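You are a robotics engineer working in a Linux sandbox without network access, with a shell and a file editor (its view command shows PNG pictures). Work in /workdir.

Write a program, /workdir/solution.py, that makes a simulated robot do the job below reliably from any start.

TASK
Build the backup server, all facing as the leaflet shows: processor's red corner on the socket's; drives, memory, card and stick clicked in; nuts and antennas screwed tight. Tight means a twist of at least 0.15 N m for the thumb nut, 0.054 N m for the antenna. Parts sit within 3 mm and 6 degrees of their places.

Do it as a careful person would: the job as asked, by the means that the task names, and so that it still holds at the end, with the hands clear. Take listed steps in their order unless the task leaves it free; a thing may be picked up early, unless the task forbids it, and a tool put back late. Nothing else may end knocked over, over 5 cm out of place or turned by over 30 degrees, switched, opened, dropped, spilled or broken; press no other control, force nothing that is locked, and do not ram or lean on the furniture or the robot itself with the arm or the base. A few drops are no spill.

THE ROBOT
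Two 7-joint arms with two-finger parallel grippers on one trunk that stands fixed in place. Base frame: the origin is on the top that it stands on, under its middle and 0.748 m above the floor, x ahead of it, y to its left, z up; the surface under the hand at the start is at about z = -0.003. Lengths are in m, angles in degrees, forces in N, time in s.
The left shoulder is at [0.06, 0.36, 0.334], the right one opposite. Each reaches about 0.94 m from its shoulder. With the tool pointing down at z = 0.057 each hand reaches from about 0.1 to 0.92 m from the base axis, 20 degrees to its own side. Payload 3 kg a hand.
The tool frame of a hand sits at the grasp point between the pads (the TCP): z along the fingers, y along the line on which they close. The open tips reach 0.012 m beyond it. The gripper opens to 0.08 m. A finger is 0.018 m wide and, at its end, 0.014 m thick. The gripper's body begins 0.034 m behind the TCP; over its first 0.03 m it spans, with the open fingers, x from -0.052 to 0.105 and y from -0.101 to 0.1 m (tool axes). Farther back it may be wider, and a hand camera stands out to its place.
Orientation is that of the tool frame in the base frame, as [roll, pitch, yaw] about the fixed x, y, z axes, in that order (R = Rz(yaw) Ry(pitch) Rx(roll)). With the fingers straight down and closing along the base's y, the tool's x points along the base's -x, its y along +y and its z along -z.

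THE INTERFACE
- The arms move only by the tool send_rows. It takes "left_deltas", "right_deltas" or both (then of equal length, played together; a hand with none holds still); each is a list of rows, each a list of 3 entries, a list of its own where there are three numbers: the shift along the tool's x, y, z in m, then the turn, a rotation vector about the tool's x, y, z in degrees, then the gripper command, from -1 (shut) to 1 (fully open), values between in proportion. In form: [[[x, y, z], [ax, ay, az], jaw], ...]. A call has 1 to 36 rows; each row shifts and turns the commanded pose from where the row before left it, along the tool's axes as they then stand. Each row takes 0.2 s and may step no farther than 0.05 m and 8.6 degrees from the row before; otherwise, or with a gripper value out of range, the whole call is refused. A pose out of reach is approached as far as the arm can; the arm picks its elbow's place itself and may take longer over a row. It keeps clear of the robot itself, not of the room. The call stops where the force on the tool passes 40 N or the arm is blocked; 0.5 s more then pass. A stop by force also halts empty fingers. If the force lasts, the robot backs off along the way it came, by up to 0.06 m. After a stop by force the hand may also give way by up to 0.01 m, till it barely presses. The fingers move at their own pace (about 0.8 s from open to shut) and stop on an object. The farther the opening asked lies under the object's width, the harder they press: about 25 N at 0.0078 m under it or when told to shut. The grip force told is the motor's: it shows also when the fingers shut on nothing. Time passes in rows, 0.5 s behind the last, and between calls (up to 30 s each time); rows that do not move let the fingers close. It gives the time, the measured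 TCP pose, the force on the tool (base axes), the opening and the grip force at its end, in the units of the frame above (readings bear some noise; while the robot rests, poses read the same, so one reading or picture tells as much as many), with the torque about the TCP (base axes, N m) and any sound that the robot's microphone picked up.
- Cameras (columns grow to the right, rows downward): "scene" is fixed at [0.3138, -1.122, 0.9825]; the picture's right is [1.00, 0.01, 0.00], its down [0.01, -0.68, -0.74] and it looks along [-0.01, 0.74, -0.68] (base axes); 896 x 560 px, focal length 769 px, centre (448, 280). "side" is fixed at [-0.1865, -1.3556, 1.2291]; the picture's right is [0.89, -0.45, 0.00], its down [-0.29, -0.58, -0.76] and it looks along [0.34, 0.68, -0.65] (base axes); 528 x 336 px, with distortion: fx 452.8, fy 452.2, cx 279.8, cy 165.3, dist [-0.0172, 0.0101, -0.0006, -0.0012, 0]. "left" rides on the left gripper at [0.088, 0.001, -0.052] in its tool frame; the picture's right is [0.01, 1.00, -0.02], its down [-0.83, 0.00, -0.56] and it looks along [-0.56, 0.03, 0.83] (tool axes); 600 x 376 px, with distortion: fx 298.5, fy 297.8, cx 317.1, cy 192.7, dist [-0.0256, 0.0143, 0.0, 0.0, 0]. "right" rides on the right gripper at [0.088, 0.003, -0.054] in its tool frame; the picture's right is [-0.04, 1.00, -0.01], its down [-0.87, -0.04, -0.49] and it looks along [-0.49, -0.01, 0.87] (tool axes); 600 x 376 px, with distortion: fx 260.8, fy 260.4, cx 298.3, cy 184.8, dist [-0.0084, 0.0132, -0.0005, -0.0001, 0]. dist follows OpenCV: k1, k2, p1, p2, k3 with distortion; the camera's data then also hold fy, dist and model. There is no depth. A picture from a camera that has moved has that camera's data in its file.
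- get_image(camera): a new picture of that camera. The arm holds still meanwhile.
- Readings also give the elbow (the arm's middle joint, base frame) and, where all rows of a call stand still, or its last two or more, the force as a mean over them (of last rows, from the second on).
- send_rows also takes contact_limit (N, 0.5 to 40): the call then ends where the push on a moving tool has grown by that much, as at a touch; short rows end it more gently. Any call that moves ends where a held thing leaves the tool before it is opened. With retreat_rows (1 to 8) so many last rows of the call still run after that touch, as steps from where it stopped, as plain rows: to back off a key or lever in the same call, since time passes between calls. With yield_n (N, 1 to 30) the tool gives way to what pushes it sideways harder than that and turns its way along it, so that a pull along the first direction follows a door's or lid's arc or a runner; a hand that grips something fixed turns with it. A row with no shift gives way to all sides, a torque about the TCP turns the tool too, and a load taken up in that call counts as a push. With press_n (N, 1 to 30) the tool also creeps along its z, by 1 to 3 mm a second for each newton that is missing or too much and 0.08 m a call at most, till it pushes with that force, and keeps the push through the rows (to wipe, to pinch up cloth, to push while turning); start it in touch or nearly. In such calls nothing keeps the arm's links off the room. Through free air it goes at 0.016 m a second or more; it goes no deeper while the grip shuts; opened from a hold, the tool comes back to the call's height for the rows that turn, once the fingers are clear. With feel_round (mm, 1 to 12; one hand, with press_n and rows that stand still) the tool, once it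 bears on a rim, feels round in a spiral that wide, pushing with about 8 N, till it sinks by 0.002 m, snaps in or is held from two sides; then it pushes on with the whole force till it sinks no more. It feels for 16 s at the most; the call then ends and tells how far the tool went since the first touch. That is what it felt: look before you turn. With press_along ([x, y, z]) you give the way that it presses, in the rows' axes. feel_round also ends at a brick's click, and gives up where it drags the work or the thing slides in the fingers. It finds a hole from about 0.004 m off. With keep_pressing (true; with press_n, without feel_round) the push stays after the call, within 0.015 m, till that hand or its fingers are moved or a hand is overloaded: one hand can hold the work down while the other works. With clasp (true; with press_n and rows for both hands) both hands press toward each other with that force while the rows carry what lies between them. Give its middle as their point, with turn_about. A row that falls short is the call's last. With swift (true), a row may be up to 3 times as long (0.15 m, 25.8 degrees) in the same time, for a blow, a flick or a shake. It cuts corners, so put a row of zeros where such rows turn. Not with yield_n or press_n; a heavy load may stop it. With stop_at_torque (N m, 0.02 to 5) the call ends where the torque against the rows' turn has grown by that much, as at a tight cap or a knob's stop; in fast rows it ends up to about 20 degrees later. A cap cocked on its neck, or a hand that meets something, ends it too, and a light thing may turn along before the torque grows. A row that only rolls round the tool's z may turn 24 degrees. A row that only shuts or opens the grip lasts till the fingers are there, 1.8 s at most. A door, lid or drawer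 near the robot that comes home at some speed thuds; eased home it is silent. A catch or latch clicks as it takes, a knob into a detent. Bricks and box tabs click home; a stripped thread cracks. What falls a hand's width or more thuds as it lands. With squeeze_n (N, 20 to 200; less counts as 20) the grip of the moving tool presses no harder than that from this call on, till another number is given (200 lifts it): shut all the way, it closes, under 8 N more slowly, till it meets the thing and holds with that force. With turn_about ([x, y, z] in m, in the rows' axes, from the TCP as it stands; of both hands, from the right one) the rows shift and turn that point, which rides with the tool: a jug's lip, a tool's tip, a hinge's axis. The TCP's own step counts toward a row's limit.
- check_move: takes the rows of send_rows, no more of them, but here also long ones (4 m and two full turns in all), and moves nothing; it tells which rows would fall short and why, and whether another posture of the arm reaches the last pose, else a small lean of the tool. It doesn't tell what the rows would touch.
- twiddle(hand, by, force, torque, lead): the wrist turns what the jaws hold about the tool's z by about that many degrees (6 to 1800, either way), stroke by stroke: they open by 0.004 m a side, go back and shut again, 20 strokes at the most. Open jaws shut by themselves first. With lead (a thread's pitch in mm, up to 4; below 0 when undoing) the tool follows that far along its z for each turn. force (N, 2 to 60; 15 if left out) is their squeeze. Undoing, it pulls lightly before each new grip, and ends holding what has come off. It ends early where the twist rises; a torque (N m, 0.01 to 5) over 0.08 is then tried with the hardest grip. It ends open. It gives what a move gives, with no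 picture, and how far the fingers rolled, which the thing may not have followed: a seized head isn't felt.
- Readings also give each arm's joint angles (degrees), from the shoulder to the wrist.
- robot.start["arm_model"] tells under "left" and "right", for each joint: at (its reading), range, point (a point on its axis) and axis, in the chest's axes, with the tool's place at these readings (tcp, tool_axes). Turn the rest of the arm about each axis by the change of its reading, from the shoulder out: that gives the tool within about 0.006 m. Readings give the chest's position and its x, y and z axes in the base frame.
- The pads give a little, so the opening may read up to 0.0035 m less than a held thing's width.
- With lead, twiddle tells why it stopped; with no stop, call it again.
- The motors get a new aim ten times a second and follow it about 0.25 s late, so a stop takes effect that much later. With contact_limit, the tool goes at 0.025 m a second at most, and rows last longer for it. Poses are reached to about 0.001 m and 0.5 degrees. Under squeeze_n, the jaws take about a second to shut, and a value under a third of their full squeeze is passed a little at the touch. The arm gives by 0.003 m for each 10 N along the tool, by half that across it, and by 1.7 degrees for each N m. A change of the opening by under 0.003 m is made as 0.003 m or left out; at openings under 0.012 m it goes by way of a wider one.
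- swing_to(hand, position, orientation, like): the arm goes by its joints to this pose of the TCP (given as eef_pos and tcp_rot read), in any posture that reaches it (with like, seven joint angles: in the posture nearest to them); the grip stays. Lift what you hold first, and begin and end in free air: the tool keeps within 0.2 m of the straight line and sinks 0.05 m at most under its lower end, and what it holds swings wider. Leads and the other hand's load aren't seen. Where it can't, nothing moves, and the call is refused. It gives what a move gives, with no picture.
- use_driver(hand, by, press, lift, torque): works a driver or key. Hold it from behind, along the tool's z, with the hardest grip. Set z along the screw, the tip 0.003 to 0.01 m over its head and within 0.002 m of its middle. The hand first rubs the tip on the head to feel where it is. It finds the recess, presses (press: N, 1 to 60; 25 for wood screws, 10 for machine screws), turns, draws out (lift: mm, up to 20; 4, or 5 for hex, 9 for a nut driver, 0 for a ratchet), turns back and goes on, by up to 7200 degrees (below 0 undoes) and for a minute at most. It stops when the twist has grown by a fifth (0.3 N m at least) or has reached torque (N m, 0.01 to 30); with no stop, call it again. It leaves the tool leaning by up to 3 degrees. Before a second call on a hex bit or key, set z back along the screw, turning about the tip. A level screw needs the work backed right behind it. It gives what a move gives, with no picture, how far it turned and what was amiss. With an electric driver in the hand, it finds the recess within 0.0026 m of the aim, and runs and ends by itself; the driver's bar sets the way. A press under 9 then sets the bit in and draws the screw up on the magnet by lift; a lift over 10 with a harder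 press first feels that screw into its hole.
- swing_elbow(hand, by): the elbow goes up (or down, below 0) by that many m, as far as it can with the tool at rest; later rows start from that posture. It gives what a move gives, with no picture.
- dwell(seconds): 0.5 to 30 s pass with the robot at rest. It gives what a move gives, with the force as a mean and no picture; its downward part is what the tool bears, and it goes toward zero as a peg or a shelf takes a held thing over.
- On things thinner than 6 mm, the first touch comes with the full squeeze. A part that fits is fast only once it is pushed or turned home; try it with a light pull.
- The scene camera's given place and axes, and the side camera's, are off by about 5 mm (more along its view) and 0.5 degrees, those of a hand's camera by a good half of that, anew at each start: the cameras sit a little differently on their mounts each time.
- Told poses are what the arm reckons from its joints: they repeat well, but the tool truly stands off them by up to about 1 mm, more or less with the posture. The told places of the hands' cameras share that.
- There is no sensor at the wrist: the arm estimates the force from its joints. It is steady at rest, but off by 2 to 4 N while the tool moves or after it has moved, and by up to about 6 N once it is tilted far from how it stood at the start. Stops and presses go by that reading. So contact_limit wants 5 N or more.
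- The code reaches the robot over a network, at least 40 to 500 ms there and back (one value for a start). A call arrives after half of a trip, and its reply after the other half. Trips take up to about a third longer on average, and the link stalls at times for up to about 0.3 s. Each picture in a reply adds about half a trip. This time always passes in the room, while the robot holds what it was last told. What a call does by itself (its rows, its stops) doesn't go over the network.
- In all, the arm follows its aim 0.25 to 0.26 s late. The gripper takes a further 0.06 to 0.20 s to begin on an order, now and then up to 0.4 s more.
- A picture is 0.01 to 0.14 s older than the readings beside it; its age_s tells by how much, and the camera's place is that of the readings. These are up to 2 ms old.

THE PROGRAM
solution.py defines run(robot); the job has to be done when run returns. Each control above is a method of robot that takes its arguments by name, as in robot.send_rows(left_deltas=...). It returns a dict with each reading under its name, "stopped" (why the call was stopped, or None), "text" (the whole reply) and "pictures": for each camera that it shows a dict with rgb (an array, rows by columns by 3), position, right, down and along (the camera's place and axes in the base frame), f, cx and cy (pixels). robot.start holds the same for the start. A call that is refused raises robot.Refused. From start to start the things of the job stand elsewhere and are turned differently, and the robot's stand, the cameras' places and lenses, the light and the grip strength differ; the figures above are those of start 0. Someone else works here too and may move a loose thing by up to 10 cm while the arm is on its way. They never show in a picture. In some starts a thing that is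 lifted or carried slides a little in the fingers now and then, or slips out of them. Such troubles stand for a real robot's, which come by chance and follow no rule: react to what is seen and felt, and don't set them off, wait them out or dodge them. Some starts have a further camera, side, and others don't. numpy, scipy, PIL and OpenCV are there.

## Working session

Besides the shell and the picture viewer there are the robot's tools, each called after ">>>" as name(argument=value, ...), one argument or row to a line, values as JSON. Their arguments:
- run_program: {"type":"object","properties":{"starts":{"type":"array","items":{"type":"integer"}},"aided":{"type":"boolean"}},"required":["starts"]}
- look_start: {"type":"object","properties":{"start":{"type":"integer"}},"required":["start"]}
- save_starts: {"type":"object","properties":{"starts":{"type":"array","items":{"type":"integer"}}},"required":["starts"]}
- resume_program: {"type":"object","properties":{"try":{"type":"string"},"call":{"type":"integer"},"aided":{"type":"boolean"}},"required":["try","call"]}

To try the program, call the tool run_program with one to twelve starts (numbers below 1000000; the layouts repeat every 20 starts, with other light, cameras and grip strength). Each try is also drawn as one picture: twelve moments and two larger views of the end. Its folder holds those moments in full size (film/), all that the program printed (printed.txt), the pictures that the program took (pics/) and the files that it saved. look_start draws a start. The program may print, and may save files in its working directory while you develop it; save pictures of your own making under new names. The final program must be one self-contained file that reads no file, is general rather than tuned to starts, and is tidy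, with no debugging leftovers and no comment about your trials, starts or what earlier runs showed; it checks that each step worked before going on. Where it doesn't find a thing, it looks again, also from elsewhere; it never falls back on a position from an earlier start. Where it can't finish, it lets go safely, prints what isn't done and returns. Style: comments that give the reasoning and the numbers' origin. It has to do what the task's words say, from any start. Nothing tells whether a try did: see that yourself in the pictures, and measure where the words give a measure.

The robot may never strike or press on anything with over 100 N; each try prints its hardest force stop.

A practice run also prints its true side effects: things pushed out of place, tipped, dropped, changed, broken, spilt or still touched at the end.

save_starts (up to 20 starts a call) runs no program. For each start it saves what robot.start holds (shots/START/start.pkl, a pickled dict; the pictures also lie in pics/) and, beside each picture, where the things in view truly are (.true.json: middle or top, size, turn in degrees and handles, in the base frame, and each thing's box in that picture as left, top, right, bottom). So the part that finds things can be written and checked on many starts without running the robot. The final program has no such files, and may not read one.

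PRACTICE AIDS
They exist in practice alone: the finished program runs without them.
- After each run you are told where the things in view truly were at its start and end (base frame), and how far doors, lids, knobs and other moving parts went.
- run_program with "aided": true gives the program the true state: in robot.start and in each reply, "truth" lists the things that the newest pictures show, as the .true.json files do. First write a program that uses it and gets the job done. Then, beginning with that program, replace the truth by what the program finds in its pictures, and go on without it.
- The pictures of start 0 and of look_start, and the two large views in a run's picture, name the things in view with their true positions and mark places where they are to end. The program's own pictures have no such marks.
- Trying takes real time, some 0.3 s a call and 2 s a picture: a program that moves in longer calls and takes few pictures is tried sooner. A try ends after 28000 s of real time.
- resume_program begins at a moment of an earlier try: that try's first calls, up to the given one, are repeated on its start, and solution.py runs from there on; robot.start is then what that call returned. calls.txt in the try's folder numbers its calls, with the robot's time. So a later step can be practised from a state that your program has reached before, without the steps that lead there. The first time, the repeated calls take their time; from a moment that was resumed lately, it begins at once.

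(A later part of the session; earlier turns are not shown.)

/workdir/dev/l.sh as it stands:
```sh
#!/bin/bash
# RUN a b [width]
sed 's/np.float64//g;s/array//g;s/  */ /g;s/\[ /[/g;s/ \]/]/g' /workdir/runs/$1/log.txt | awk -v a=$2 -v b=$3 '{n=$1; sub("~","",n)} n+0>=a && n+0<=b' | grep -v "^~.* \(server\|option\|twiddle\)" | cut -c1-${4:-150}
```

```bash
cd /workdir && bash dev/l.sh 033_start88 100 190; echo; bash dev/l.sh 033_start81 120 260
```

```text
100 server [305.2 -151.1 -3.4 -0. 0. 178.1] 1.04398634321148 16 leaflet [562.5 -156.3 2.6 0. 0. 3.4]
~100 found cooling fan 0.62 1 (([0.45, 0.62]), ([458.6, 224.6, 4.6, 0. , 0. , 88.2]), '[1.3 1.6 0.2] y0 t0')
~100 found heat sink 0.65 1 (([0.51, 0.65]), ([364.6, 227.5, 5. , 0. , 0. , 88.1]), '[1.5 1.7 0.4] y0 t0')
~100 found memory module 0.51 0 (([0.79, 0.51]), ([210.6, 235.9, 5.5, 0. , 0. , 72.7]), '[1.5 2.2 -0.2] y0 t0')
~100 found memory module 0.49 0 (([0.64, 0.49]), ([281.3, 235.3, 5.4, 0. , 0. , 88.]), '[1.7 1.4 -0.1] y0 t0')
~100 found hard drive 0.67 1 (([0.87, 0.67]), ([289.1, -396.5, 5.5, 0. , 0. , 89.9]), '[2.5 0.1 -0.7] y0 t0')
~100 found hard drive 0.61 1 (([0.79, 0.61]), ([410. , -386.2, 5.7, 0. , 0. , 91.4]), '[2.2 0.9 -0.9] y0 t0')
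~100 found hard drive 0.6 1 (([0.83, 0.6]), ([357.7, -387.5, 5.8, 0. , 0. , 91.3]), '[2.5 0.6 -1.] y0 t0')
~100 found hard drive 0.53 0 (([0.83, 0.53]), ([253.2, -390.1, 5.2, 0. , 0. , 91.4]), '[2.1 0.1 -0.4] y0 t0')
~100 found network card 0.56 1 (([0.37, 0.56]), ([269.3, -516.9, 4.7, 0. , 0. , -81.8]), '[-2.7 2.4 0.3] y0 t5')
~100 found boot stick 0.62 1 (([0.84, 0.62]), ([326.7, -501.2, 4.9, 0. , 0. , 97.6]), '[2.3 0.4 0.2] y-2 t0')
~100 found antenna 0.64 1 (([0.5 , 0.64]), ([485.6, -420.7, 5.9, 0. , 0. , 83.3]), '[1.6 0.7 -1.1] y0 t0')
~100 found antenna 0.59 1 (([0.63, 0.59]), ([490.9, -488.4, 4.6, 0. , 0. , -0.8]), '[-6.8 69.3 0.2] y0 t0')
~100 found processor 0.52 0 (([0.69, 0.52]), ([289. , 92. , 14.3, 0. , 0. , -5.1]), '[-1.2 1.9 0.] y0 t0')
~100 found thumb nut 0.54 0 (([0.86, 0.54]), ([345.8, 105.3, 4.9, 0. , 0. , 1.2]), '[-0.8 1.8 0.7] y0 t0')
~100 found thumb nut 0.53 0 (([0.74, 0.53]), ([449.3, 63.8, 5. , 0. , 0. , 28.7]), '[0.8 2.1 0.6] y0 t0')
~100 found coin cell 0.46 0 (([0.38, 0.46]), ([237.9, 129.7, 5. , 0. , 0. , 75.3]), '[1.1 1.2 0.5] y1 t0')
100 == processor [289. 92. 17.] 117s
112 located 2 [1.6 2.4 0.7 0. 0. 0.5] 0.55 0.27 0 [-2.8 -0.4 -0.7] y0 t0 [0.8, -0.51, -0.52, -0.5]
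115 pre 0.63 [-2.8 -0.4 -0.7] y0 t0
~117 width 37.8 39.0 28.0 [-1.7 -0.9 0.5]
~120 untwist 120 [5. 42. 52. 129. -44. 36. -87.] [46. -1. 14. 126. 11. 60. -121.]
136 entered 6 [-0.2 -0.2 0.5] [0. -0. 0.3] [0.8 -1.4 -1.4]
~137 pushed 1 ((0.6), 11) [-1.7 -2.1] [0.3 -0.3 0.6 -0.4 0.2 -0.] 
146 server 2 [-2.1 -0.5 0.2 0. -0. -0.3] [(0.44), (0.52)]
146 seated [0.5 -0.3 1.8] 7.9 0.62 true [1.4 -1.3 2.5] y0 t6
146 TROUBLE it is not home
149 == processor [395. -117. 25.] 239s
157 located 2 [-0.5 -1.7 0.3 3.3 -7.2 -0.4] 0.57 0.4 0 [2.7 0.2 0.2] y0 t6 [0.8, -0.5, -0.49, -0.25]
160 pre 0.43 [2.7 0.2 0.2] y0 t6
~162 width 38.1 39.0 26.9 [-2.3 -0.7 -0.1]
164 STOP stopped in row 4 (right hand): the held thing left the tool; the commanded pose is now the measured one None [394. -115. 130.]
164 TROUBLE stopped in row 4 (right hand): the held thing left the tool; the commanded pose 
173 server 2 [-0.1 -2.5 -0.4 -0. 0. 0.4] [(0.62), (0.65)]
173 seated [-0.7 -0.2 -0.1] 0.5 0.53 true [2.3 0.8 1.] y0 t0
173 == processor [394. -113. 117.] 270s
178 server 1 [1.6 3.1 -0.1 -0. 0. 0.] [(0.53), (0.66)]
182 width 0.0 39.0 19.4 [-1.3 -1.6 0.1]
182 TROUBLE the fingers did not close on it
185 == processor None 284s

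122 server 1 [-0.4 1.4 -0.4 -0. 0. 0.1] [(0.82), (0.82)]
~126 entered 1 [0.4 0.1 -3.4]
~128 pushed 3 ((0.2), 1) ((0.0), 4) ((0.0), 11) [-1.7 -0.7] [0.1 -0.3 0. -0.1 0.2 0.] 
137 seated [-0.1 -0.3 0.8] 0.2 0.77 true [-0.3 -1.8 0.1] y0 t0
137 == memory module [221. 317. 18.] 246s
~139 untwist 50 [-45. 2. 71. 154. 19. 23. -4.] [13. -14. 12. 152. 20. 39. -3.]
147 located 2 [1.5 1.7 -1.9 0. -0. -0.1] 0.73 0.27 1 [-0.1 -2.6 8.2] y-1 t0 
150 pre 0.71 [-0.1 -2.6 8.2] y-1 t0
151 TROUBLE the fingers met something
154 == memory module [219. 318. 16.] 273s
154 option (87, (3.9)) right w 70 lean 10 along 0
162 located 2 [-0.2 -0.8 8.7 -0. -0. -0.3] 0.85 0.27 0 [0.1 -1.8 -0.5] y-1 t0 
165 pre 0.84 [0.1 -1.8 -0.5] y-1 t0
~167 width 70.0 70.0 44.0 [-0.2 1.9 1.9]
196 STOP stopped in row 5 (right hand): the force on the tool passed its limit at 40 N (the readings are from after the None [346. -155. 56.]
200 STOP stopped in row 5 (right hand): the force on the tool passed its limit at 40 N (the readings are from after the None [345. -155. 56.]
204 STOP stopped in row 5 (right hand): the force on the tool passed its limit at 40 N (the readings are from after the None [344. -154. 56.]
208 STOP stopped in row 5 (right hand): the force on the tool passed its limit at 46 N (the readings are from after the None [344. -154. 56.]
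210 STOP stopped in row 5 (right hand): the force on the tool passed its limit at 44 N (the readings are from after the None [344. -156. 56.]
218 STOP stopped in row 5 (right hand): the force on the tool passed its limit at 40 N (the readings are from after the None [345. -154. 55.]
220 entered 24 [-0.6 0.1 -0.8] [-0.6 -0.1 -0.9] [0.2 -1.4 -3.3]
233 pushed 13 ((-4.6), 28) ((-4.8), 30) ((-5.2), 31) [-1. 4.3] [0.7 -1.9 -5.2 -0.3 -1.4 -0.1] 
242 seated [-1.6 0.4 -0.4] 0.6 0.44 true [2.8 -45.1 -28.5] y-1 t56
242 TROUBLE it is not home
245 == memory module [345. -154. 38.] 419s
254 width 0.0 70.0 34.1 [-0.7 1.3 0.9]
254 TROUBLE the fingers did not close on it
257 == memory module None 437s
```

```bash
cd /workdir && cat src/45_find.py
```

```text
# ---------------------------------------------------------------------------------------------
# Finding things
# ---------------------------------------------------------------------------------------------

WORK_AREA = (40, 680, -640, 640)        # x and y of the table in front of the robot
LIKELY, SURE = 0.32, 0.55               # shares of an outline: clutter bears out a quarter of any
MAP_STEP = 2                            # about a pixel and a half in the survey


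def level(area, z, step=MAP_STEP):
    x, y = np.meshgrid(np.arange(area[0], area[1] + 1, step), np.arange(area[2], area[3] + 1, step))
    return np.dstack([x, y, np.full(x.shape, float(z))])


def area_round(point, reach):
    return point[0] - reach, point[0] + reach, point[1] - reach, point[1] + reach


def read_map(values, area, points):
    return sample(values, (points[..., :2] - area[::2]) / MAP_STEP, cv2.INTER_LINEAR)


def turned_pattern(pattern, yaw):
    middle = (len(pattern) - 1) / 2
    return cv2.warpAffine(np.float32(pattern), cv2.getRotationMatrix2D((middle, middle), -yaw, 1), pattern.shape)


def overlay(views, grid, colour):
    """How much of the colour the pictures agree on at the grid's points, and where two or more see."""
    pixels = [view.pixels(grid) for view in views]
    valid = np.array([view.valid[view.index(at)] for view, at in zip(views, pixels)])
    tints = np.array([view.tint(at, colour) for view, at in zip(views, pixels)])
    count = np.float32(np.maximum(valid.sum(0), 1))
    mean = (valid * tints).sum(0) / count
    return mean - 0.7 * np.sqrt((valid * (tints - mean) ** 2).sum(0) / count), count > 1


def find_server(views):
    """The server, to some 4 mm: the bare green of its board is looked for in a map from above."""
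    grid = level((0, 640, -440, 440), PRINT_TOP - 4, 4)
    green = np.float32(ramp(overlay(views, grid, 'green')[0], -0.1, 0.4))
    points, sky, tried = level((-180, 180) * 2, 0, 4).reshape(-1, 3), 1e4 * UP, []
    for scale in (0.93, 0.97, 1.01, 1.05):
        under, over = (SERVER.hides(points / scale + (PRINT_TOP + up) * UP, sky).reshape(91, 91) for up in (-1, 1))
        for yaw in range(0, 360, 2):
            match = cv2.matchTemplate(green, turned_pattern(under & ~over, yaw), cv2.TM_CCOEFF_NORMED)
            _, score, _, (column, row) = cv2.minMaxLoc(match)
            tried.append((score, *grid[row + 45, column + 45, :2], yaw, scale))
    _, x, y, yaw, scale = max(tried)
    return Body(SERVER, shift(x, y, -4) @ turn(z=yaw), scale)


def find_leaflet(views, table):
    """The leaflet, which the hands must keep clear of, by the two dark pictures in its lowest row."""
    strip = level((-400, 400, 4, 96), 0, 4)
    x, y, _ = np.moveaxis(level((-200, 200, 4, 96), 0, 4), 2, 0)
    dark = np.float32((abs(x - 119) < 56) & (abs(y - 46) < 35) | (abs(x + 42) / 60 + abs(y - 50) / 36 < 1))
    tried = []
    for ahead, yaw in itertools.product(range(400, 680, 10), range(-20, 21, 5)):
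        pose = shift(ahead, 0, table) @ turn(z=yaw)
        match = cv2.matchTemplate(overlay(views, apply(pose @ LEAN_BACK, strip), 'black')[0], dark, cv2.TM_CCOEFF_NORMED)
        tried.append((match.max(), pose @ shift(y=200 - 4 * match.argmax())))
    return fit(Body(LEAFLET, max(tried, key=lambda pair: pair[0])[1]), views, leeway(6, 2, 0, 3))[0]


def balance(server, views):
    """Take the tops of the memory slots as each camera's white."""
    spots = server.world([(x + dx, y + dy, MEMORY.rim + 0.2)
                          for x, y in MEMORY_SLOTS for dx in range(-30, 31, 10) for dy in (-4, 4)])
    for mount in {view.mount for view in views}:
        colours = [view.rgb[view.index(view.pixels(spots[view.sees(spots, [server])]))]
                   for view in views if view.mount is mount]
        mount.white = np.median(np.vstack(colours + [mount.white]), axis=0)


def find_ground(views, server):
    """A map of the work area: 1 on table and mats, 0 on the trays, the leaflet and the robot.

    Table and mats are pale and warm. Patches of that under 20 mm do not count, and holes in it under
    140 mm are what stands there. It fades out at its border, where a tray's rim could pass for a part.
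    """
    grid = level(WORK_AREA, server.pose[2, 3] + MAT / 2)
    warm, seen = overlay(views, grid, 'warm')
    usual = np.median(warm[seen])
    bare = seen & (warm > min(0.35 * usual, 0.25)) & (warm < usual + 1.3) | (Body(TRAY, server.pose, 1.1).distance(grid) < 10)
    small, large = (cv2.getStructuringElement(cv2.MORPH_ELLIPSE, (size // MAP_STEP + 1,) * 2) for size in (20, 140))
    _, patches = cv2.connectedComponents(cv2.morphologyEx(np.uint8(bare), cv2.MORPH_OPEN, small))
    wide = (patches > 0) & (np.bincount(patches.flat)[patches] * MAP_STEP ** 2 > 120 ** 2)
    ground = cv2.morphologyEx(np.pad(np.uint8(wide), 40), cv2.MORPH_CLOSE, large)
    return ramp(cv2.distanceTransform(ground, cv2.DIST_L2, 3)[40:-40, 40:-40] * MAP_STEP, 5, 30)


def guesses(body, colour, depths, views, area, weight):
    """Likely places of the body (shifted level and turned about the vertical), with their contrast.

    A point on the body has its colour from all sides; a point in the air beside it only from some.
    So the pictures are laid over each other in planes some `depths` under its top, and these maps
    are searched for its cross-sections. They have to stand out to both sides, as no mere edge does.
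    """
    top, reach = body.corners[:, 2].max(), length(body.corners[:, :2]).max()
    places, half = level(area, 0), MAP_STEP * int(reach / MAP_STEP + 6)
    yaws = np.arange(0, 180, np.degrees(1.5 * MAP_STEP / reach))
    match = np.zeros((len(yaws), 2, *places.shape[:2]), np.float32)
    for depth in depths:
        agreed, seen = overlay(views, level(area, top - depth), colour)
        weight = weight * cv2.erode(np.uint8(seen), np.ones((7, 7)))
        around = level((-half, half) * 2, top - depth)
        outside = body.distance(around) / MAP_STEP
        inner, rim = ramp(outside, 0.5, -0.5), (outside > 1) & (outside < 4)
        for j, side in enumerate((rim & (around[..., 1] >= 0), rim & (around[..., 1] <= 0))):
            for i, yaw in enumerate(yaws):
                match[i, j] += cv2.filter2D(agreed, -1, turned_pattern(inner / inner.sum() - side / side.sum(), yaw))
    match = match.min(1) * np.float32(weight / len(depths))
    peaks, found = match.max(0), []
    for i, j in np.argwhere((peaks == cv2.dilate(peaks, np.ones((9, 9)))) & (peaks > 0.15)):
        pose = shift(*places[i, j]) @ turn(z=yaws[match[:, i, j].argmax()])
        on, off = (read_map(agreed, area, apply(pose, around[None, zone]))
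                   for zone in (inner > 0.9 * inner.max(), (outside > 2.5) & (outside < 5.5)))
        contrast = min(peaks[i, j], on.mean() - np.percentile(off, 88))
        if contrast > 0.08:
            found.append((body.at(pose @ body.pose), contrast))
    return found


def resting(kind, scale, attitude, z):
    """A part in that attitude, lengthwise along x, with its middle over the origin and its lowest point at z."""
    long, wide, _ = np.ptp(apply(attitude, kind.shape.corners), axis=0)
    body = Body(kind.shape, turn(z=90 * (wide > long + 1)) @ attitude, scale)
    return body.at(shift(*-body.middle[:2], z - body.bottom) @ body.pose)


def stands_free(body, others, margin=-1):
    """Whether the body is neither in nor under another."""
    return not any(body.gap(other) < margin or other.hides(body.middle[None], 1e4 * UP)[0] for other in others)


def front_shown(kind, body, views, others):
    """The pictures' votes on whether the red corner, chip or label is where the body has it: above 0 if so.

    A near picture from straight ahead gives some 0.3 either way, one from aside or afar less.
    """
    normal, halfway = (UP, 0.25) if kind is PROCESSOR else (-body.pose[:3, 1], 0.6)
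    votes = 0.0
    for view in views:
        weight = min(280 * unit(view.eye - body.middle) @ normal / length(view.eye - body.middle), 1)
        if weight > 0.15:
            red, plain = (view.tint(view.pixels(spots[None]), 'red')[0, view.sees(spots, [body, *others])]
                          for spots in map(body.world, kind.front))
            if len(red) and len(plain):
                votes += weight * np.clip(np.median(red) - np.median(plain) - halfway, -0.4, 0.4)
    return votes


def faced(kind, body, views, others):
    """The body turned so that it faces as the pictures show it."""
    if not kind.front:
        return body
    turned = [body.at(body.pose @ turn(z=angle)) for angle in range(0, 360, 90 if kind is PROCESSOR else 180)]
    faced.note = [round(float(front_shown(kind, one, views, others)), 2) for one in turned] #dev
    return max(turned, key=lambda one: front_shown(kind, one, views, others))


class Part:
    def __init__(self, kind):
        self.kind = kind
        self.body = None            # None while it is not found
        self.last_seen = None       # its place when it was lost
        self.seat = None            # its pose on the server, once it has entered its seat
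        self.home = False
        self.turned = 0             # how far it has been screwed on
        self.passed_over = 0        # how often no hand got at it
        self.missed = []            # the tool's poses at which a grasp has failed

    def sits_at(self, place):
        return self.seat is not None and length(self.seat[:2, 3] / self.body.scale - place) < 8

    def lose(self):
        self.last_seen, self.body, self.seat = self.body.middle, None, None


class Scene:
    """What is known of the things on the table."""

    def __init__(self, shoulders):
        self.server = self.ground = None
        self.table = -np.inf        # its height
        self.fixed = [Body(TRUNK, np.eye(4))] + [Body(COLUMN, shift(*shoulder)) for shoulder in shoulders]
        self.other_hand = []        # while it holds out a part
        self.parts = [Part(kind) for kind in PLAINEST_FIRST for _ in kind.places]
        self.first_views, self.first_found = [], []
        self.refuted = []           # (kind, place) where a closer look or a grasp found none

    def bodies(self, *but):
        found = [part.body for part in self.parts if part not in but] + [self.server] + self.fixed + self.other_hand
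        return [body for body in found if body is not None and body not in but]

    def room(self, bodies, but=None):
        """The least gap to anything. Fingers and parts may go down to the table, the rest stays over the holders."""
        heights = [one.bottom - self.table - (HOLDER_TOP if one.shape in (PALM, CAMERA) else -4) for one in bodies]
        return min(heights + [one.gap(other) for one in bodies for other in self.bodies(but)])

    def open_place(self, shoulder):
        """The place in easy reach that is farthest from all things, and from the holders by the parts' first places."""
        grid = level(WORK_AREA, self.table + 15)[::5, ::5]
        rooms = [cv2.distanceTransform(np.uint8(self.ground > 0), cv2.DIST_L2, 3)[::5, ::5] * MAP_STEP,
                 200 - abs(length((grid - shoulder)[..., :2]) - 500),
                 *(body.distance(grid) for body in self.bodies()), *(body.distance(grid) - 15 for body in self.first_found)]
        return grid.reshape(-1, 3)[np.min(rooms, axis=0).argmax(), :2]

    def seat(self, kind, place, angle):
        return shift(*np.r_[place, kind.floor] * self.server.scale) @ turn(z=kind.yaw + angle)

    def put_server(self, server):
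        self.server = server
        for part in self.parts:
            if part.seat is not None:
                part.body = part.body.at(server.pose @ part.seat)

    def support(self, view, held):
        """The share of the outlines of the server and the parts in it that the picture bears out."""
        bodies = [self.server] + [part.body for part in self.parts if part.home]
        edges = [edges for body in bodies for edges in edges_of(body, [view], self.bodies(body, held), 3)]
        return best_step(edges, leeway(0.3, 0.1), 3, 10)[1] if edges else 0.0

    def settled(self, body):
        """The body laid level, and on the table, a mat or the pedestal if it is near one of these."""
        axes = body.pose[:3, :3].T
        upmost = max([*axes, *-axes], key=lambda axis: axis[2])
        body = body.spun(np.degrees(np.arccos(min(upmost[2], 1))), unit(np.cross(upmost, UP)))
        over = min(body.bottom - self.table - np.array([0, MAT, PEDESTAL]) * body.scale, key=abs)
        return body.at(shift(z=-over * (abs(over) < 5)) @ body.pose)

    def measure(self, body, views, others, doubt, aslant):
        """The fit of a part that is some `doubt` mm off. Even if it may lie aslant, level is likelier."""
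        yaw = 75 * doubt / body.shape.radius
        starts, fits = [body], []
        if aslant:
            for lean in (7, 3):     # its top is what showed its colour, so that stays in place
                top = shift(*body.middle[:2], body.corners[:, 2].max())
                body, score = fit(body, views, leeway_about(top, body, (doubt, doubt, 3, lean, lean, yaw)), others, 100)
            starts, fits = starts + [body], [(body, score - 0.08)]
        return best(fits + [fit(self.settled(start), views, leeway(doubt, 0.4, 0, yaw), others) for start in starts])

    def credit(self, kind, body, views, known):
        """0 to 1: what else speaks for a find, beside its outline and its colour."""
        credit = 0.6 ** sum(other is kind and length(place - body.middle) < 10 for other, place in self.refuted)
        if kind is PROCESSOR:
            credit *= 0.6 + 0.4 * ramp(front_shown(kind, body, views, known), -0.3, 0.1)
        return credit

    def novelty(self, kind, body, views):
        """0 to 1: whether its colour has come there since the first survey."""
        spots = (body.middle + 0.6 * (body.world(body.shape.frame) - body.middle))[None]
        now, before = (overlay(some, spots, kind.colour)[0].mean() for some in (views, self.first_views))
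        return ramp(now - before, 0.03, 0.2)

    def search(self, kind, views, area, known, attitudes, anywhere=False):
        """Parts of that kind in the area, apart from the known bodies, as (body, merit).

        Colour proposes them, and their edges have to bear them out. What has fallen may be
        `anywhere`: aslant, and on top of other things.
        """
        scale, ground = self.server.scale, np.maximum(self.ground, 0.9 * anywhere)
        floors = [0, MAT] + [PEDESTAL] * (kind is PROCESSOR or anywhere) + [28, 40, 54] * anywhere
        margin = -6 if anywhere else 6 if kind is CELL else -1      # any bluish edge could pass for the cell
        weight, proposed, found = read_map(ground, WORK_AREA, level(area, 0)), [], []
        for floor, attitude in itertools.product(floors, attitudes):
            depths = kind.depths if lean_of(attitude) < 45 else (3 if kind.tight else 1,)
            body = resting(kind, scale, attitude, self.table + floor * scale)
            proposed += guesses(body, kind.colour, depths, views, area, weight)
        if anywhere:
            proposed = [(body, min(contrast, 0.1 + self.novelty(kind, body, views))) for body, contrast in proposed]
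        free = (guess for guess in sorted(proposed, key=lambda guess: -guess[1]) if stands_free(guess[0], known, margin))
        for body, contrast in itertools.islice(free, (4 + 2 * len(kind.places)) * min(len(floors), 3)):
            yaws = (0, 45, 90, 135) if kind is CELL else (0,)       # a mere glint may be all of its colour
            body, score = best(self.measure(faced(kind, body.spun(yaw), views, known), views, known, 2.0, anywhere)
                               for yaw in yaws)
            inside = read_map(ground, WORK_AREA, body.middle[None, None]).item()
            gap = min(body.gap(other) for other in known)
            if anywhere and (gap < -2.5 or gap > 4 and body.bottom > self.table + HOLDER_TOP):
                continue                                            # it would be in another thing, or in the air
            found.append((body, score * np.sqrt(min(contrast / 0.3, 1)) * inside * self.credit(kind, body, views, known)))
            body.note = contrast, score #dev
        return found

    def find_missing(self, views, area, anywhere=False):
        """Look for each part that is not found: standing, then lying, and at last anywhere."""
        for kind in PLAINEST_FIRST:
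            stages = [(UPRIGHT, False), (kind.fallen, False)] + [(UPRIGHT + kind.fallen, True)] * anywhere
            found, prior = [], 1.0
            for part in [part for part in self.parts if part.kind is kind and part.body is None]:
                known = self.bodies()
                while stages and best(found)[1] < SURE:
                    more = self.search(kind, views, area, known, *stages.pop(0))
                    found, prior = found + [(body, prior * merit) for body, merit in more], 0.9
                body, merit = best(found)
                if merit > LIKELY:
                    part.body = faced(kind, body, views, known)
                    found = [pair for pair in found if stands_free(pair[0], [body])]
                log('  found', kind.name, round(merit, 2), len(stages), part.body and (np.array(body.note), six(body.pose), true_error(part)), quiet=merit > .45 and not anywhere) #dev
```

```bash
cd /workdir && cat dev/log.py dev/rec.py; cat dev/hp.py dev/where.py dev/trk.py dev/raw.py
```

```text
np.set_printoptions(precision=2, suppress=True, linewidth=200)
def start_log(robot):
    global REC, LOG
    REC = Recorder(robot); LOG = open('log.txt', 'w'); return REC
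def log(*a, quiet=False):
    print('%s%d' % ('~' * bool(quiet), REC.n), *a, file=LOG, flush=True)
def six(T): return np.r_[T[:3, 3], rotvec(T)].round(1)
def dump_cal(job): _pk.dump((job.scene.server.pose, job.scene.server.scale, {a.name: a.mount.error for a in job.arms}, {a.name: a.mount.white for a in job.arms}), open('cal.pk', 'wb'))
def true_error(part, body=None):
    body = body or part.body
    t = min([t for t in REC.truth or [] if t['name'] == part.kind.name], key=lambda t: length(np.array(t['centre']) * 1e3 - body.middle), default=None)
    true_error.size = length(np.array(t['centre']) * 1e3 - body.middle) if t else 0
    if t: return '%s y%d t%d' % (((np.array(t['centre']) * 1e3 - body.middle) @ body.pose[:3, :3]).round(1), 0 if part.kind.tight else round(wrap(t['yaw'] + part.kind.yaw - yaw_of(body.pose), part.kind.period)), t['tilt'])
def show(job, name):
    a = job.grip.arm; r = a.reply
    log("  " + name, six(job.off_seat())[:3], (r['stopped'] or '').split('): ')[-1][:40], r.get('heard') or '', r.get('fingers rolled') or '', quiet=name == "twiddle" and not r["stopped"])
class TimeUp(BaseException): pass
CAP = 3300
_log = log
def log(*a, quiet=False):
    _log(*a, quiet=quiet)
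    if REC.t > CAP: raise TimeUp()
_run = run
def run(robot):
    try: _run(robot)
    except TimeUp: print('TIME UP'); _log('TIME UP')
    _log('END %ds' % REC.t)
SEEN = {}
def note_truth(job):
    T = REC.truth or []; srv = [t for t in T if t['name'] == 'backup server']
    if not srv or job.scene.server is None: return
    S = srv[0]['size'][0] / .28; B = shift(srv[0]['centre'][0] * 1e3, srv[0]['centre'][1] * 1e3, srv[0]['foot_top_z'][0] * 1e3) @ turn(z=srv[0]['yaw'])
    for k in LEAFLET_ORDER:
        for i, place in enumerate(k.places):
            for t in T:
                if t['name'] == k.name:
                    off = apply(inverse(B), np.array(t['centre']) * 1e3) - np.r_[place, k.floor + k.shape.middle[2]] * S
                    if length(off) < 13: SEEN[k.name, i] = off, 0 if k.tight else wrap(t['yaw'] - srv[0]['yaw'], k.period), 0 if k is CELL else t['tilt']
_look = Job.look
def look_(job, arm):
    v = _look(job, arm); note_truth(job); return v
Job.look = look_
_build = Job.build
def build_(job):
    _build(job)
    if REC.truth:
        x, y = job.scene.server.middle[:2]; job.sweep(job.working, (x - 40, x + 60), (y - 70, y + 70))
        bad = [(k.name, i, *([s[0].round(1).tolist(), round(s[1]), s[2]] if s else ['missing'])) for k in LEAFLET_ORDER for i in range(len(k.places)) for s in [SEEN.get((k.name, i))] if not s or length(s[0]) > 2.6 or abs(s[1]) > 4 or s[2] > 4]
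        _log('VERDICT', bad or 'good')
Job.build = build_

import pickle as _pk, time as _time
class Recorder:
    def __init__(self, robot):
        self._r = robot; self.Refused = robot.Refused; self.start = robot.start; self._f = open('rec.pk', 'wb'); self.n = 0; self.t = 0; self.truth = robot.start.get('truth')
        self._save('start', {}, robot.start)
    def _save(self, name, kw, rep):
        if isinstance(rep, dict): rep = {**rep, 'pictures': {c: {k: v for k, v in p.items() if k != 'rgb'} for c, p in rep.get('pictures', {}).items()}}
        _pk.dump((name, kw, rep), self._f); self._f.flush()
    def __getattr__(self, name):
        def f(**kw):
            try: rep = getattr(self._r, name)(**kw)
            except self._r.Refused as e:
                self._save(name, kw, 'REFUSED ' + str(e)); raise
            self._save(name, kw, rep); self.n += 1; self.t = rep.get('time', self.t)
            if rep.get('truth'): self.truth = rep['truth']
            return rep
        return f
import sys,pickle,numpy as np
from scipy.spatial.transform import Rotation as R
run,nm,a,b=sys.argv[1],sys.argv[2],int(sys.argv[3]),int(sys.argv[4])
f=open('/workdir/runs/%s/rec.pk'%run,'rb'); n=-1; last=None
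F=lambda v,d=0:' '.join(('%.'+str(d)+'f')%x for x in v)
while n<b:
    name,kw,r=pickle.load(f)
    if not isinstance(r,dict): continue
    n+=1
    if n<a or 'left_eef_pos' not in r: continue
    h=kw.get('hand') or ('left' if 'left_deltas' in kw else 'right'); p=np.array(r[h+'_eef_pos'])*1e3; M=R.from_euler('xyz',r[h+'_tcp_rot'],degrees=True).as_matrix()
    t=min([t for t in r.get('truth') or [] if nm in t['name']],key=lambda t:np.linalg.norm(np.array(t['centre'])*1e3-p),default=None)
    s=(r['stopped'] or '').split('): ')[-1][:46]; s='T' if 'as was asked' in (r['stopped'] or '') else s
    print(n,h[0],name[:2],F(p),'|',F(r[h+'_force']),'| w%.1f'%(r[h+'_gripper_width']*1e3),'|',t and F((np.array(t['centre'])*1e3-p)@M)+' t%d'%t['tilt'],s,r.get('heard') or '')
exec(open('/workdir/dev/lib.py').read())
# RUN name a b : crops round the true place of a thing
run='/workdir/runs/'+sys.argv[1]; a,b=int(sys.argv[3]),int(sys.argv[4])
views,mounts,T=load(run,cal=True,only=range(a,b+1)); ims=[]
ts=[t for v in views for t in v.truth if sys.argv[2] in t['name']]; t=ts[-1]; print({k:t[k] for k in ('centre','yaw','tilt')})
P=np.array(t['centre'])*1e3
for v in views:
    if v.sees(P[None])[0]:
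        im=cv2.resize((255*(v.rgb[:,:,::-1]/255)**.6).astype(np.uint8),None,fx=2.5,fy=2.5,interpolation=cv2.INTER_CUBIC)
        ims.append(cv2.getRectSubPix(im,(300,300),tuple(v.pixels(P)*2.5))[::-1,::-1])
sheet('a',ims[:4],4)
import sys,pickle,numpy as np
run,a,b=sys.argv[1],int(sys.argv[2]),int(sys.argv[3]); names=sys.argv[4:]
f=open('/workdir/runs/%s/rec.pk'%run,'rb'); n=-1; last=None
while n<b:
    try: name,kw,r=pickle.load(f)
    except EOFError: break
    if not isinstance(r,dict): continue
    n+=1
    if n<a or not r.get('truth'): continue
    S=[t for t in r['truth'] if t['name']=='backup server']
    if not S: continue
    S=S[0]; c,s=np.cos(np.radians(S['yaw'])),np.sin(np.radians(S['yaw'])); out=[]
    for t in r['truth']:
        d=(np.array(t['centre'])-S['centre'])*1e3
        if any(x in t['name'] for x in names) and np.hypot(*d[:2])<150: out.append('%s %d %d %d t%d'%(t['name'][-3:],c*d[0]+s*d[1],c*d[1]-s*d[0],round(d[2]),t['tilt']))
    key=[o.split()[3:] for o in out]
    if out and key!=last: print(n,S['yaw'],' | '.join(out)); last=key
import sys,pickle,numpy as np
run,a,b=sys.argv[1],int(sys.argv[2]),int(sys.argv[3]); only=sys.argv[4] if len(sys.argv)>4 else ''
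f=open('/workdir/runs/%s/rec.pk'%run,'rb'); n=-1; base=None
F=lambda v,d=1:' '.join(('%.'+str(d)+'f')%x for x in v)
while n<b:
    name,kw,r=pickle.load(f)
    if not isinstance(r,dict):
        if n>=a: print(r[:150])
        continue
    n+=1
    if n<a or 'time' not in r or name in('get_image','check_move'): continue
    h=kw.get('hand') or ('left' if 'left_deltas' in kw else 'right'); p=np.array(r[h+'_eef_pos'])*1e3
    if only=='c' and 'contact_limit' not in kw: continue
    if base is None: base=p.round(); print('base',base,h,r[h+'_tcp_rot'],F(r[h+'_joint angles'],0))
    s=r['stopped'] or ''; s='T' if 'as was asked' in s else s.replace('stopped in row ','').replace(' hand)','')[:150 if only=='v' else 50]
    print(n,name[:2]+'c'*('contact_limit' in kw),F(p-base),'|',F(r[h+'_force'],0),'|',F([r[h+'_gripper_width']*1e3]),s,r.get('heard') or '',(F(r[h+'_joint angles'],0)+' '+' '.join(str(v)[:170] for k,v in r.items() if 'short' in k)) if only=='v' else '')
```

```bash
cd /workdir && cat src/30_models.py; bash dev/l.sh 033_start88 185 700 130 | head -40
```

```text
# ---------------------------------------------------------------------------------------------
# The kit. Sizes are those of the parts at a tray length of 280 mm; the common scale is measured.
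# A part stands on its origin, is thinnest along its y, and shows its label or chip towards -y.
# ---------------------------------------------------------------------------------------------

FRONT = turn(x=90)                  # lays a drawing in (x, height) on a part's front
BACK = turn(z=180) @ FRONT
UPRIGHT, FLAT, ON_EDGE, UPSIDE_DOWN = (turn(),), (FRONT, BACK), (turn(y=90), turn(y=-90)), (turn(x=180),)
SOCKET = (-83, -36)
STUDS = [(-119, -36), (-47, -36)]
POSTS = [(36, 68), (116, 68)]
MEMORY_SLOTS = [(-83, 54), (-83, 24)]
BAYS = [(34, -4), (62, -4), (90, -4), (118, -4)]
CARD_SLOT, CELL_SLOT, STICK_SLOT = (-12, 40), (-12, -50), (76, -66)
PRINT_TOP = 19
PITCH = 0.8                         # of an M5 thread


def lattice(xs, ys, zs):
    return np.stack(np.meshgrid(xs, ys, zs), axis=-1).reshape(-1, 3)


def slot(place, outer, mouth, top, edges):
    return [block(*place, *outer, PRINT_TOP, top, edges=edges), mark(oblong(*place, *mouth, top))]


def server_pieces():
    pieces = [block(0, 0, 280, 174, 0, 16, edges=''), block(0, 0, 270, 164, 16, PRINT_TOP, edges='t'),
              block(76, -4, 107.6, 81.7, PRINT_TOP, 56, edges='ts'),
              block(*SOCKET, 47.4, 47.4, PRINT_TOP, 23, edges='b')]
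    pieces += [mark(oblong(*bay, 10.5, 71, 56)) for bay in BAYS]
    for place in MEMORY_SLOTS:
        pieces += slot(place, (77, 12), (68.6, 3.6), 29, 'tsb')
    pieces += slot(CARD_SLOT, (12, 63), (3.7, 54.7), 29, 'ts')
    pieces += slot(CELL_SLOT, (11.8, 29), (4.2, 21.2), 28, 'ts')
    pieces += slot(STICK_SLOT, (19, 11.4), (12.6, 5), 32, 'ts')
    for angle in (0, 90, 180, 270):
        corner = shift(*SOCKET) @ turn(z=angle)
        pieces += [block(side * 18, 21.5, 11.5, 4.4, 23, 26.5, edges='', at=corner) for side in (-1, 1)]
        wall = [(23.7, 23.7), (12.2, 23.7), (12.2, 19.3), (19.3, 19.3), (19.3, 12.2), (23.7, 12.2)]
        pieces.append(mark([(x, y, 26.5) for x, y in wall], at=corner))
    for stud, post in zip(STUDS, POSTS):
        pieces += [rod(*stud, 5, 5, PRINT_TOP, 80, edges=''), rod(*post, 10, 5, PRINT_TOP, 39, edges='')]
    return pieces


SERVER = Shape(server_pieces(), 3.0)
TRAY = Shape(SERVER.pieces[:2])

# An A3 sheet that leans back by 30 degrees, with the dark view from above in its lowest row.
LEAN_BACK = turn(z=-90) @ turn(x=60)
LEAFLET = Shape([block(0, 148.5, 420, 297, -4, 0, 't', LEAN_BACK), mark(oblong(119, 46, 112, 70, 0), at=LEAN_BACK)], 6)
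MAT, PEDESTAL = 8.4, 17.6           # what the parts stand on, over the table
HOLDER_TOP = 30                     # of the tallest holder on a mat


@dataclass(eq=False)
class Kind:
    """A sort of part."""

    name: str
    shape: Shape
    colour: str             # by which it stands out ...
    depths: tuple           # ... this far under its top
    places: list            # of its seats on the server
    yaw: float              # on the server, as the leaflet shows it
    period: int             # the turn after which it looks the same
    rim: float              # the height of its bottom where it first meets its seat,
    floor: float            # and where it is home
    tips: float             # how far over its bottom the fingertips stay, clear of holder and seat
    headings: int           # the hand can take it at each multiple of this turn
    fallen: tuple = FLAT    # how else it may lie
    mouth: float = 4.5      # how far under the rim it sinks without force, at least
    clicks: bool = False
    thread: float = 0.0     # the degrees by which a screwed part runs down freely, at least
    tight: float = 0.0      # the twist in N m that the task asks of a screwed part
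    front: tuple = ()       # two sets of points that tell how it faces: the first is the redder one


PROCESSOR = Kind(
    'processor', Shape([block(0, 0, 37.5, 37.5, 0, 2, 'b'), block(0, 0, 34.8, 34.8, 2, 5.2, 'tb'),
                        mark([(-17, -17, 5.2), (-5, -17, 5.2), (-17, -5, 5.2)])]),
    'steel', (0.5,), [SOCKET], yaw=0, period=360, rim=26.5, floor=23, tips=0.4,
    headings=90, fallen=(), mouth=3.2, front=([(-13.5, -13.5, 5.8)], [(-4, -4, 5.8)]))
MEMORY = Kind(
    'memory module', Shape([block(0, 0, 68, 3, 0, 32), *(mark(oblong(x, 19.8, 12.2, 14.5, 1.6), at=face)
                                                         for x in (-24, -8, 8, 24) for face in (FRONT, BACK))], 3),
    'teal', (1.5,), MEMORY_SLOTS, yaw=0, period=180, rim=29, floor=21, tips=13,
    headings=90, mouth=2.3, clicks=True)
CARD = Kind(
    'network card', Shape([block(0, 0, 54, 3, 0, 48), block(0, 27, 25.5, 23, 1.5, 4, 't', FRONT)]),
    'red', (3,), [CARD_SLOT], yaw=90, period=360, rim=29, floor=21, tips=27,
    headings=90, mouth=2.3, clicks=True,
    front=(lattice((-20, 20), -1.8, (24, 34, 43)), lattice((-7, 7), -4.3, (24, 33))))
CELL = Kind(
    'coin cell', Shape([rod(0, 10, 20, 20, -1.6, 1.6, at=FRONT)]),
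    'steel', (1.5,), [CELL_SLOT], yaw=90, period=180, rim=28, floor=20.5, tips=10.5, headings=90)
HEAT_SINK = Kind(
    'heat sink', Shape([block(0, 0, 88, 48, 0, 4), *(mark(ring(x, 0, 6.8, 4, 12)) for x in (-36, 36)),
                        *(block(4.8 * k, 0, 2, 48, 4, 28, 'ts' if abs(k) == 5 else 't') for k in range(-5, 6))], 4),
    'steel', (24.5,), [SOCKET], yaw=0, period=180, rim=80, floor=28.5, tips=8,
    headings=180, fallen=FLAT + UPSIDE_DOWN)
FAN = Kind(
    'cooling fan', Shape([block(0, 0, 88, 50, 0, 12), mark(ring(0, 0, 44.4, 12)), mark(ring(0, 0, 18, 11.6)),
                          *(mark(ring(x, 0, 7, 12, 12)) for x in (-36, 36))], 3),
    'black', (1,), [SOCKET], yaw=0, period=180, rim=80, floor=56.5, tips=2, headings=180)
NUT = Kind(
    'thumb nut', Shape([rod(0, 0, 22, 22, 4, 16), rod(0, 0, 12, 12, 0, 4, 'sb'), mark(ring(0, 0, 5.5, 16, 12))]),
    'yellow', (2,), STUDS, yaw=0, period=30, rim=80, floor=68.5, tips=5,
    headings=30, fallen=FLAT + UPSIDE_DOWN, thread=2100, tight=0.15)
ANTENNA = Kind(
    'antenna', Shape([rod(0, 0, 12, 8, 14, 100, 'ts'), rod(0, 0, 12, 12, 0, 14, 'sb')], 4),
    'black', (8, 60), POSTS, yaw=0, period=30, rim=39, floor=30.3, tips=78,
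    headings=30, thread=760, tight=0.054)
STICK = Kind(
    'boot stick', Shape([block(0, 0, 17.2, 7.4, 13, 51.5), block(0, 0, 12, 4.5, 0, 13, 'sb')]),
    'yellow', (4,), [STICK_SLOT], yaw=0, period=180, rim=32, floor=21, tips=38,
    headings=90, fallen=FLAT + ON_EDGE, mouth=3.8, clicks=True)
DRIVE = Kind(
    'hard drive', Shape([block(0, 0, 70, 9.5, 0, 100), mark(oblong(0, 68, 58, 48, 4.8), at=FRONT)], 3),
    'steel', (1,), BAYS, yaw=90, period=360, rim=56, floor=20.5, tips=80,
    headings=90, fallen=FLAT + ON_EDGE, clicks=True,
    front=(lattice((-22, 0, 22), -5.1, (55, 80, 87)), lattice((-25, 0, 25), 0, 100.3)))
LEAFLET_ORDER = [PROCESSOR, MEMORY, CARD, CELL, HEAT_SINK, FAN, NUT, ANTENNA, STICK, DRIVE]
PLAINEST_FIRST = [FAN, HEAT_SINK, MEMORY, DRIVE, CARD, STICK, ANTENNA, PROCESSOR, NUT, CELL]

# The hand in the tool's frame (a finger from its pad outwards), and its camera in its own.
TIP = 12
FINGER = Shape([block(0, 7, 18, 14, -6, TIP), Piece(oblong(0, 20, 21, 12, -22), oblong(0, 10, 18, 8, -6)),
                block(0, 20, 27, 28, -36, -24)])
PALM = Shape([Piece(oblong(0, 0, 62, 206, -105), oblong(0, 0, 38, 200, -34)), block(-36, 0, 34, 44, -82, -43.5),
              rod(0, 0, 96, 96, -270, -105), block(0, 0, 40, 190, -150, -105)])
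CAMERA = Shape([block(0, 0, 28, 28, -26, 2), block(0, 45, 10, 62, -20, -8)])
COLUMN = Shape([rod(0, 0, 160, 160, -340, 60)])         # under a shoulder; the robot keeps the hands off it
# The trunk's foot, plate and pole, with the 8 mm at which the arms begin to swerve.
TRUNK = Shape([rod(0, 0, 126, 126, 0, 90), block(-12, 0, 200, 66, 80, 118),
               block(0, 0, 50, 50, 0, 500, at=shift(z=100) @ turn(y=-14))])
185 == processor None 284s
203 found processor 0.19 0 None
260 found processor 0.35 0 (([0.34, 0.35]), ([212.3, 240.8, 15.9, 0. , 0. , 89.5]), '[-182.6 353.3 5.4] y-2 t0')
270 located 2 [0. 0. 0. 0. 0. 0.] 0.32 0.4 5 [-182.6 353.3 5.4] y-2 t0 [0.0, 0.0, -0.26, -0.2]
270 MOVED processor [-182.6 353.3 5.4] y-2 t0
292 found processor 0.12 0 None
349 found processor 0.34 0 (([0.27, 0.35]), ([209.7, 221.1, 13.1, -0. , -0. , -91.5]), '[330.2 191.1 8.2] y-90 t0')
357 located 2 [0. 0. 0. 0. 0. 0.] 0.31 0.4 0 [330.2 191.1 8.2] y-90 t0 [0.0, 0.0, -0.65, -0.05]
357 MOVED processor [330.2 191.1 8.2] y-90 t0
379 found processor 0.1 0 None
436 found processor 0.21 0 None
436 TROUBLE it is nowhere to be seen
437 == processor None 593s
458 found processor 0.08 0 None
515 found processor 0.22 0 None
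515 TROUBLE it is nowhere to be seen
516 == processor None 682s
537 found processor 0.12 0 None
594 found processor 0.21 0 None
594 TROUBLE it is nowhere to be seen
595 == processor None 775s
616 found processor 0.1 0 None
673 found processor 0.21 0 None
673 TROUBLE it is nowhere to be seen
674 == processor None 865s
695 found processor 0.12 0 None
```

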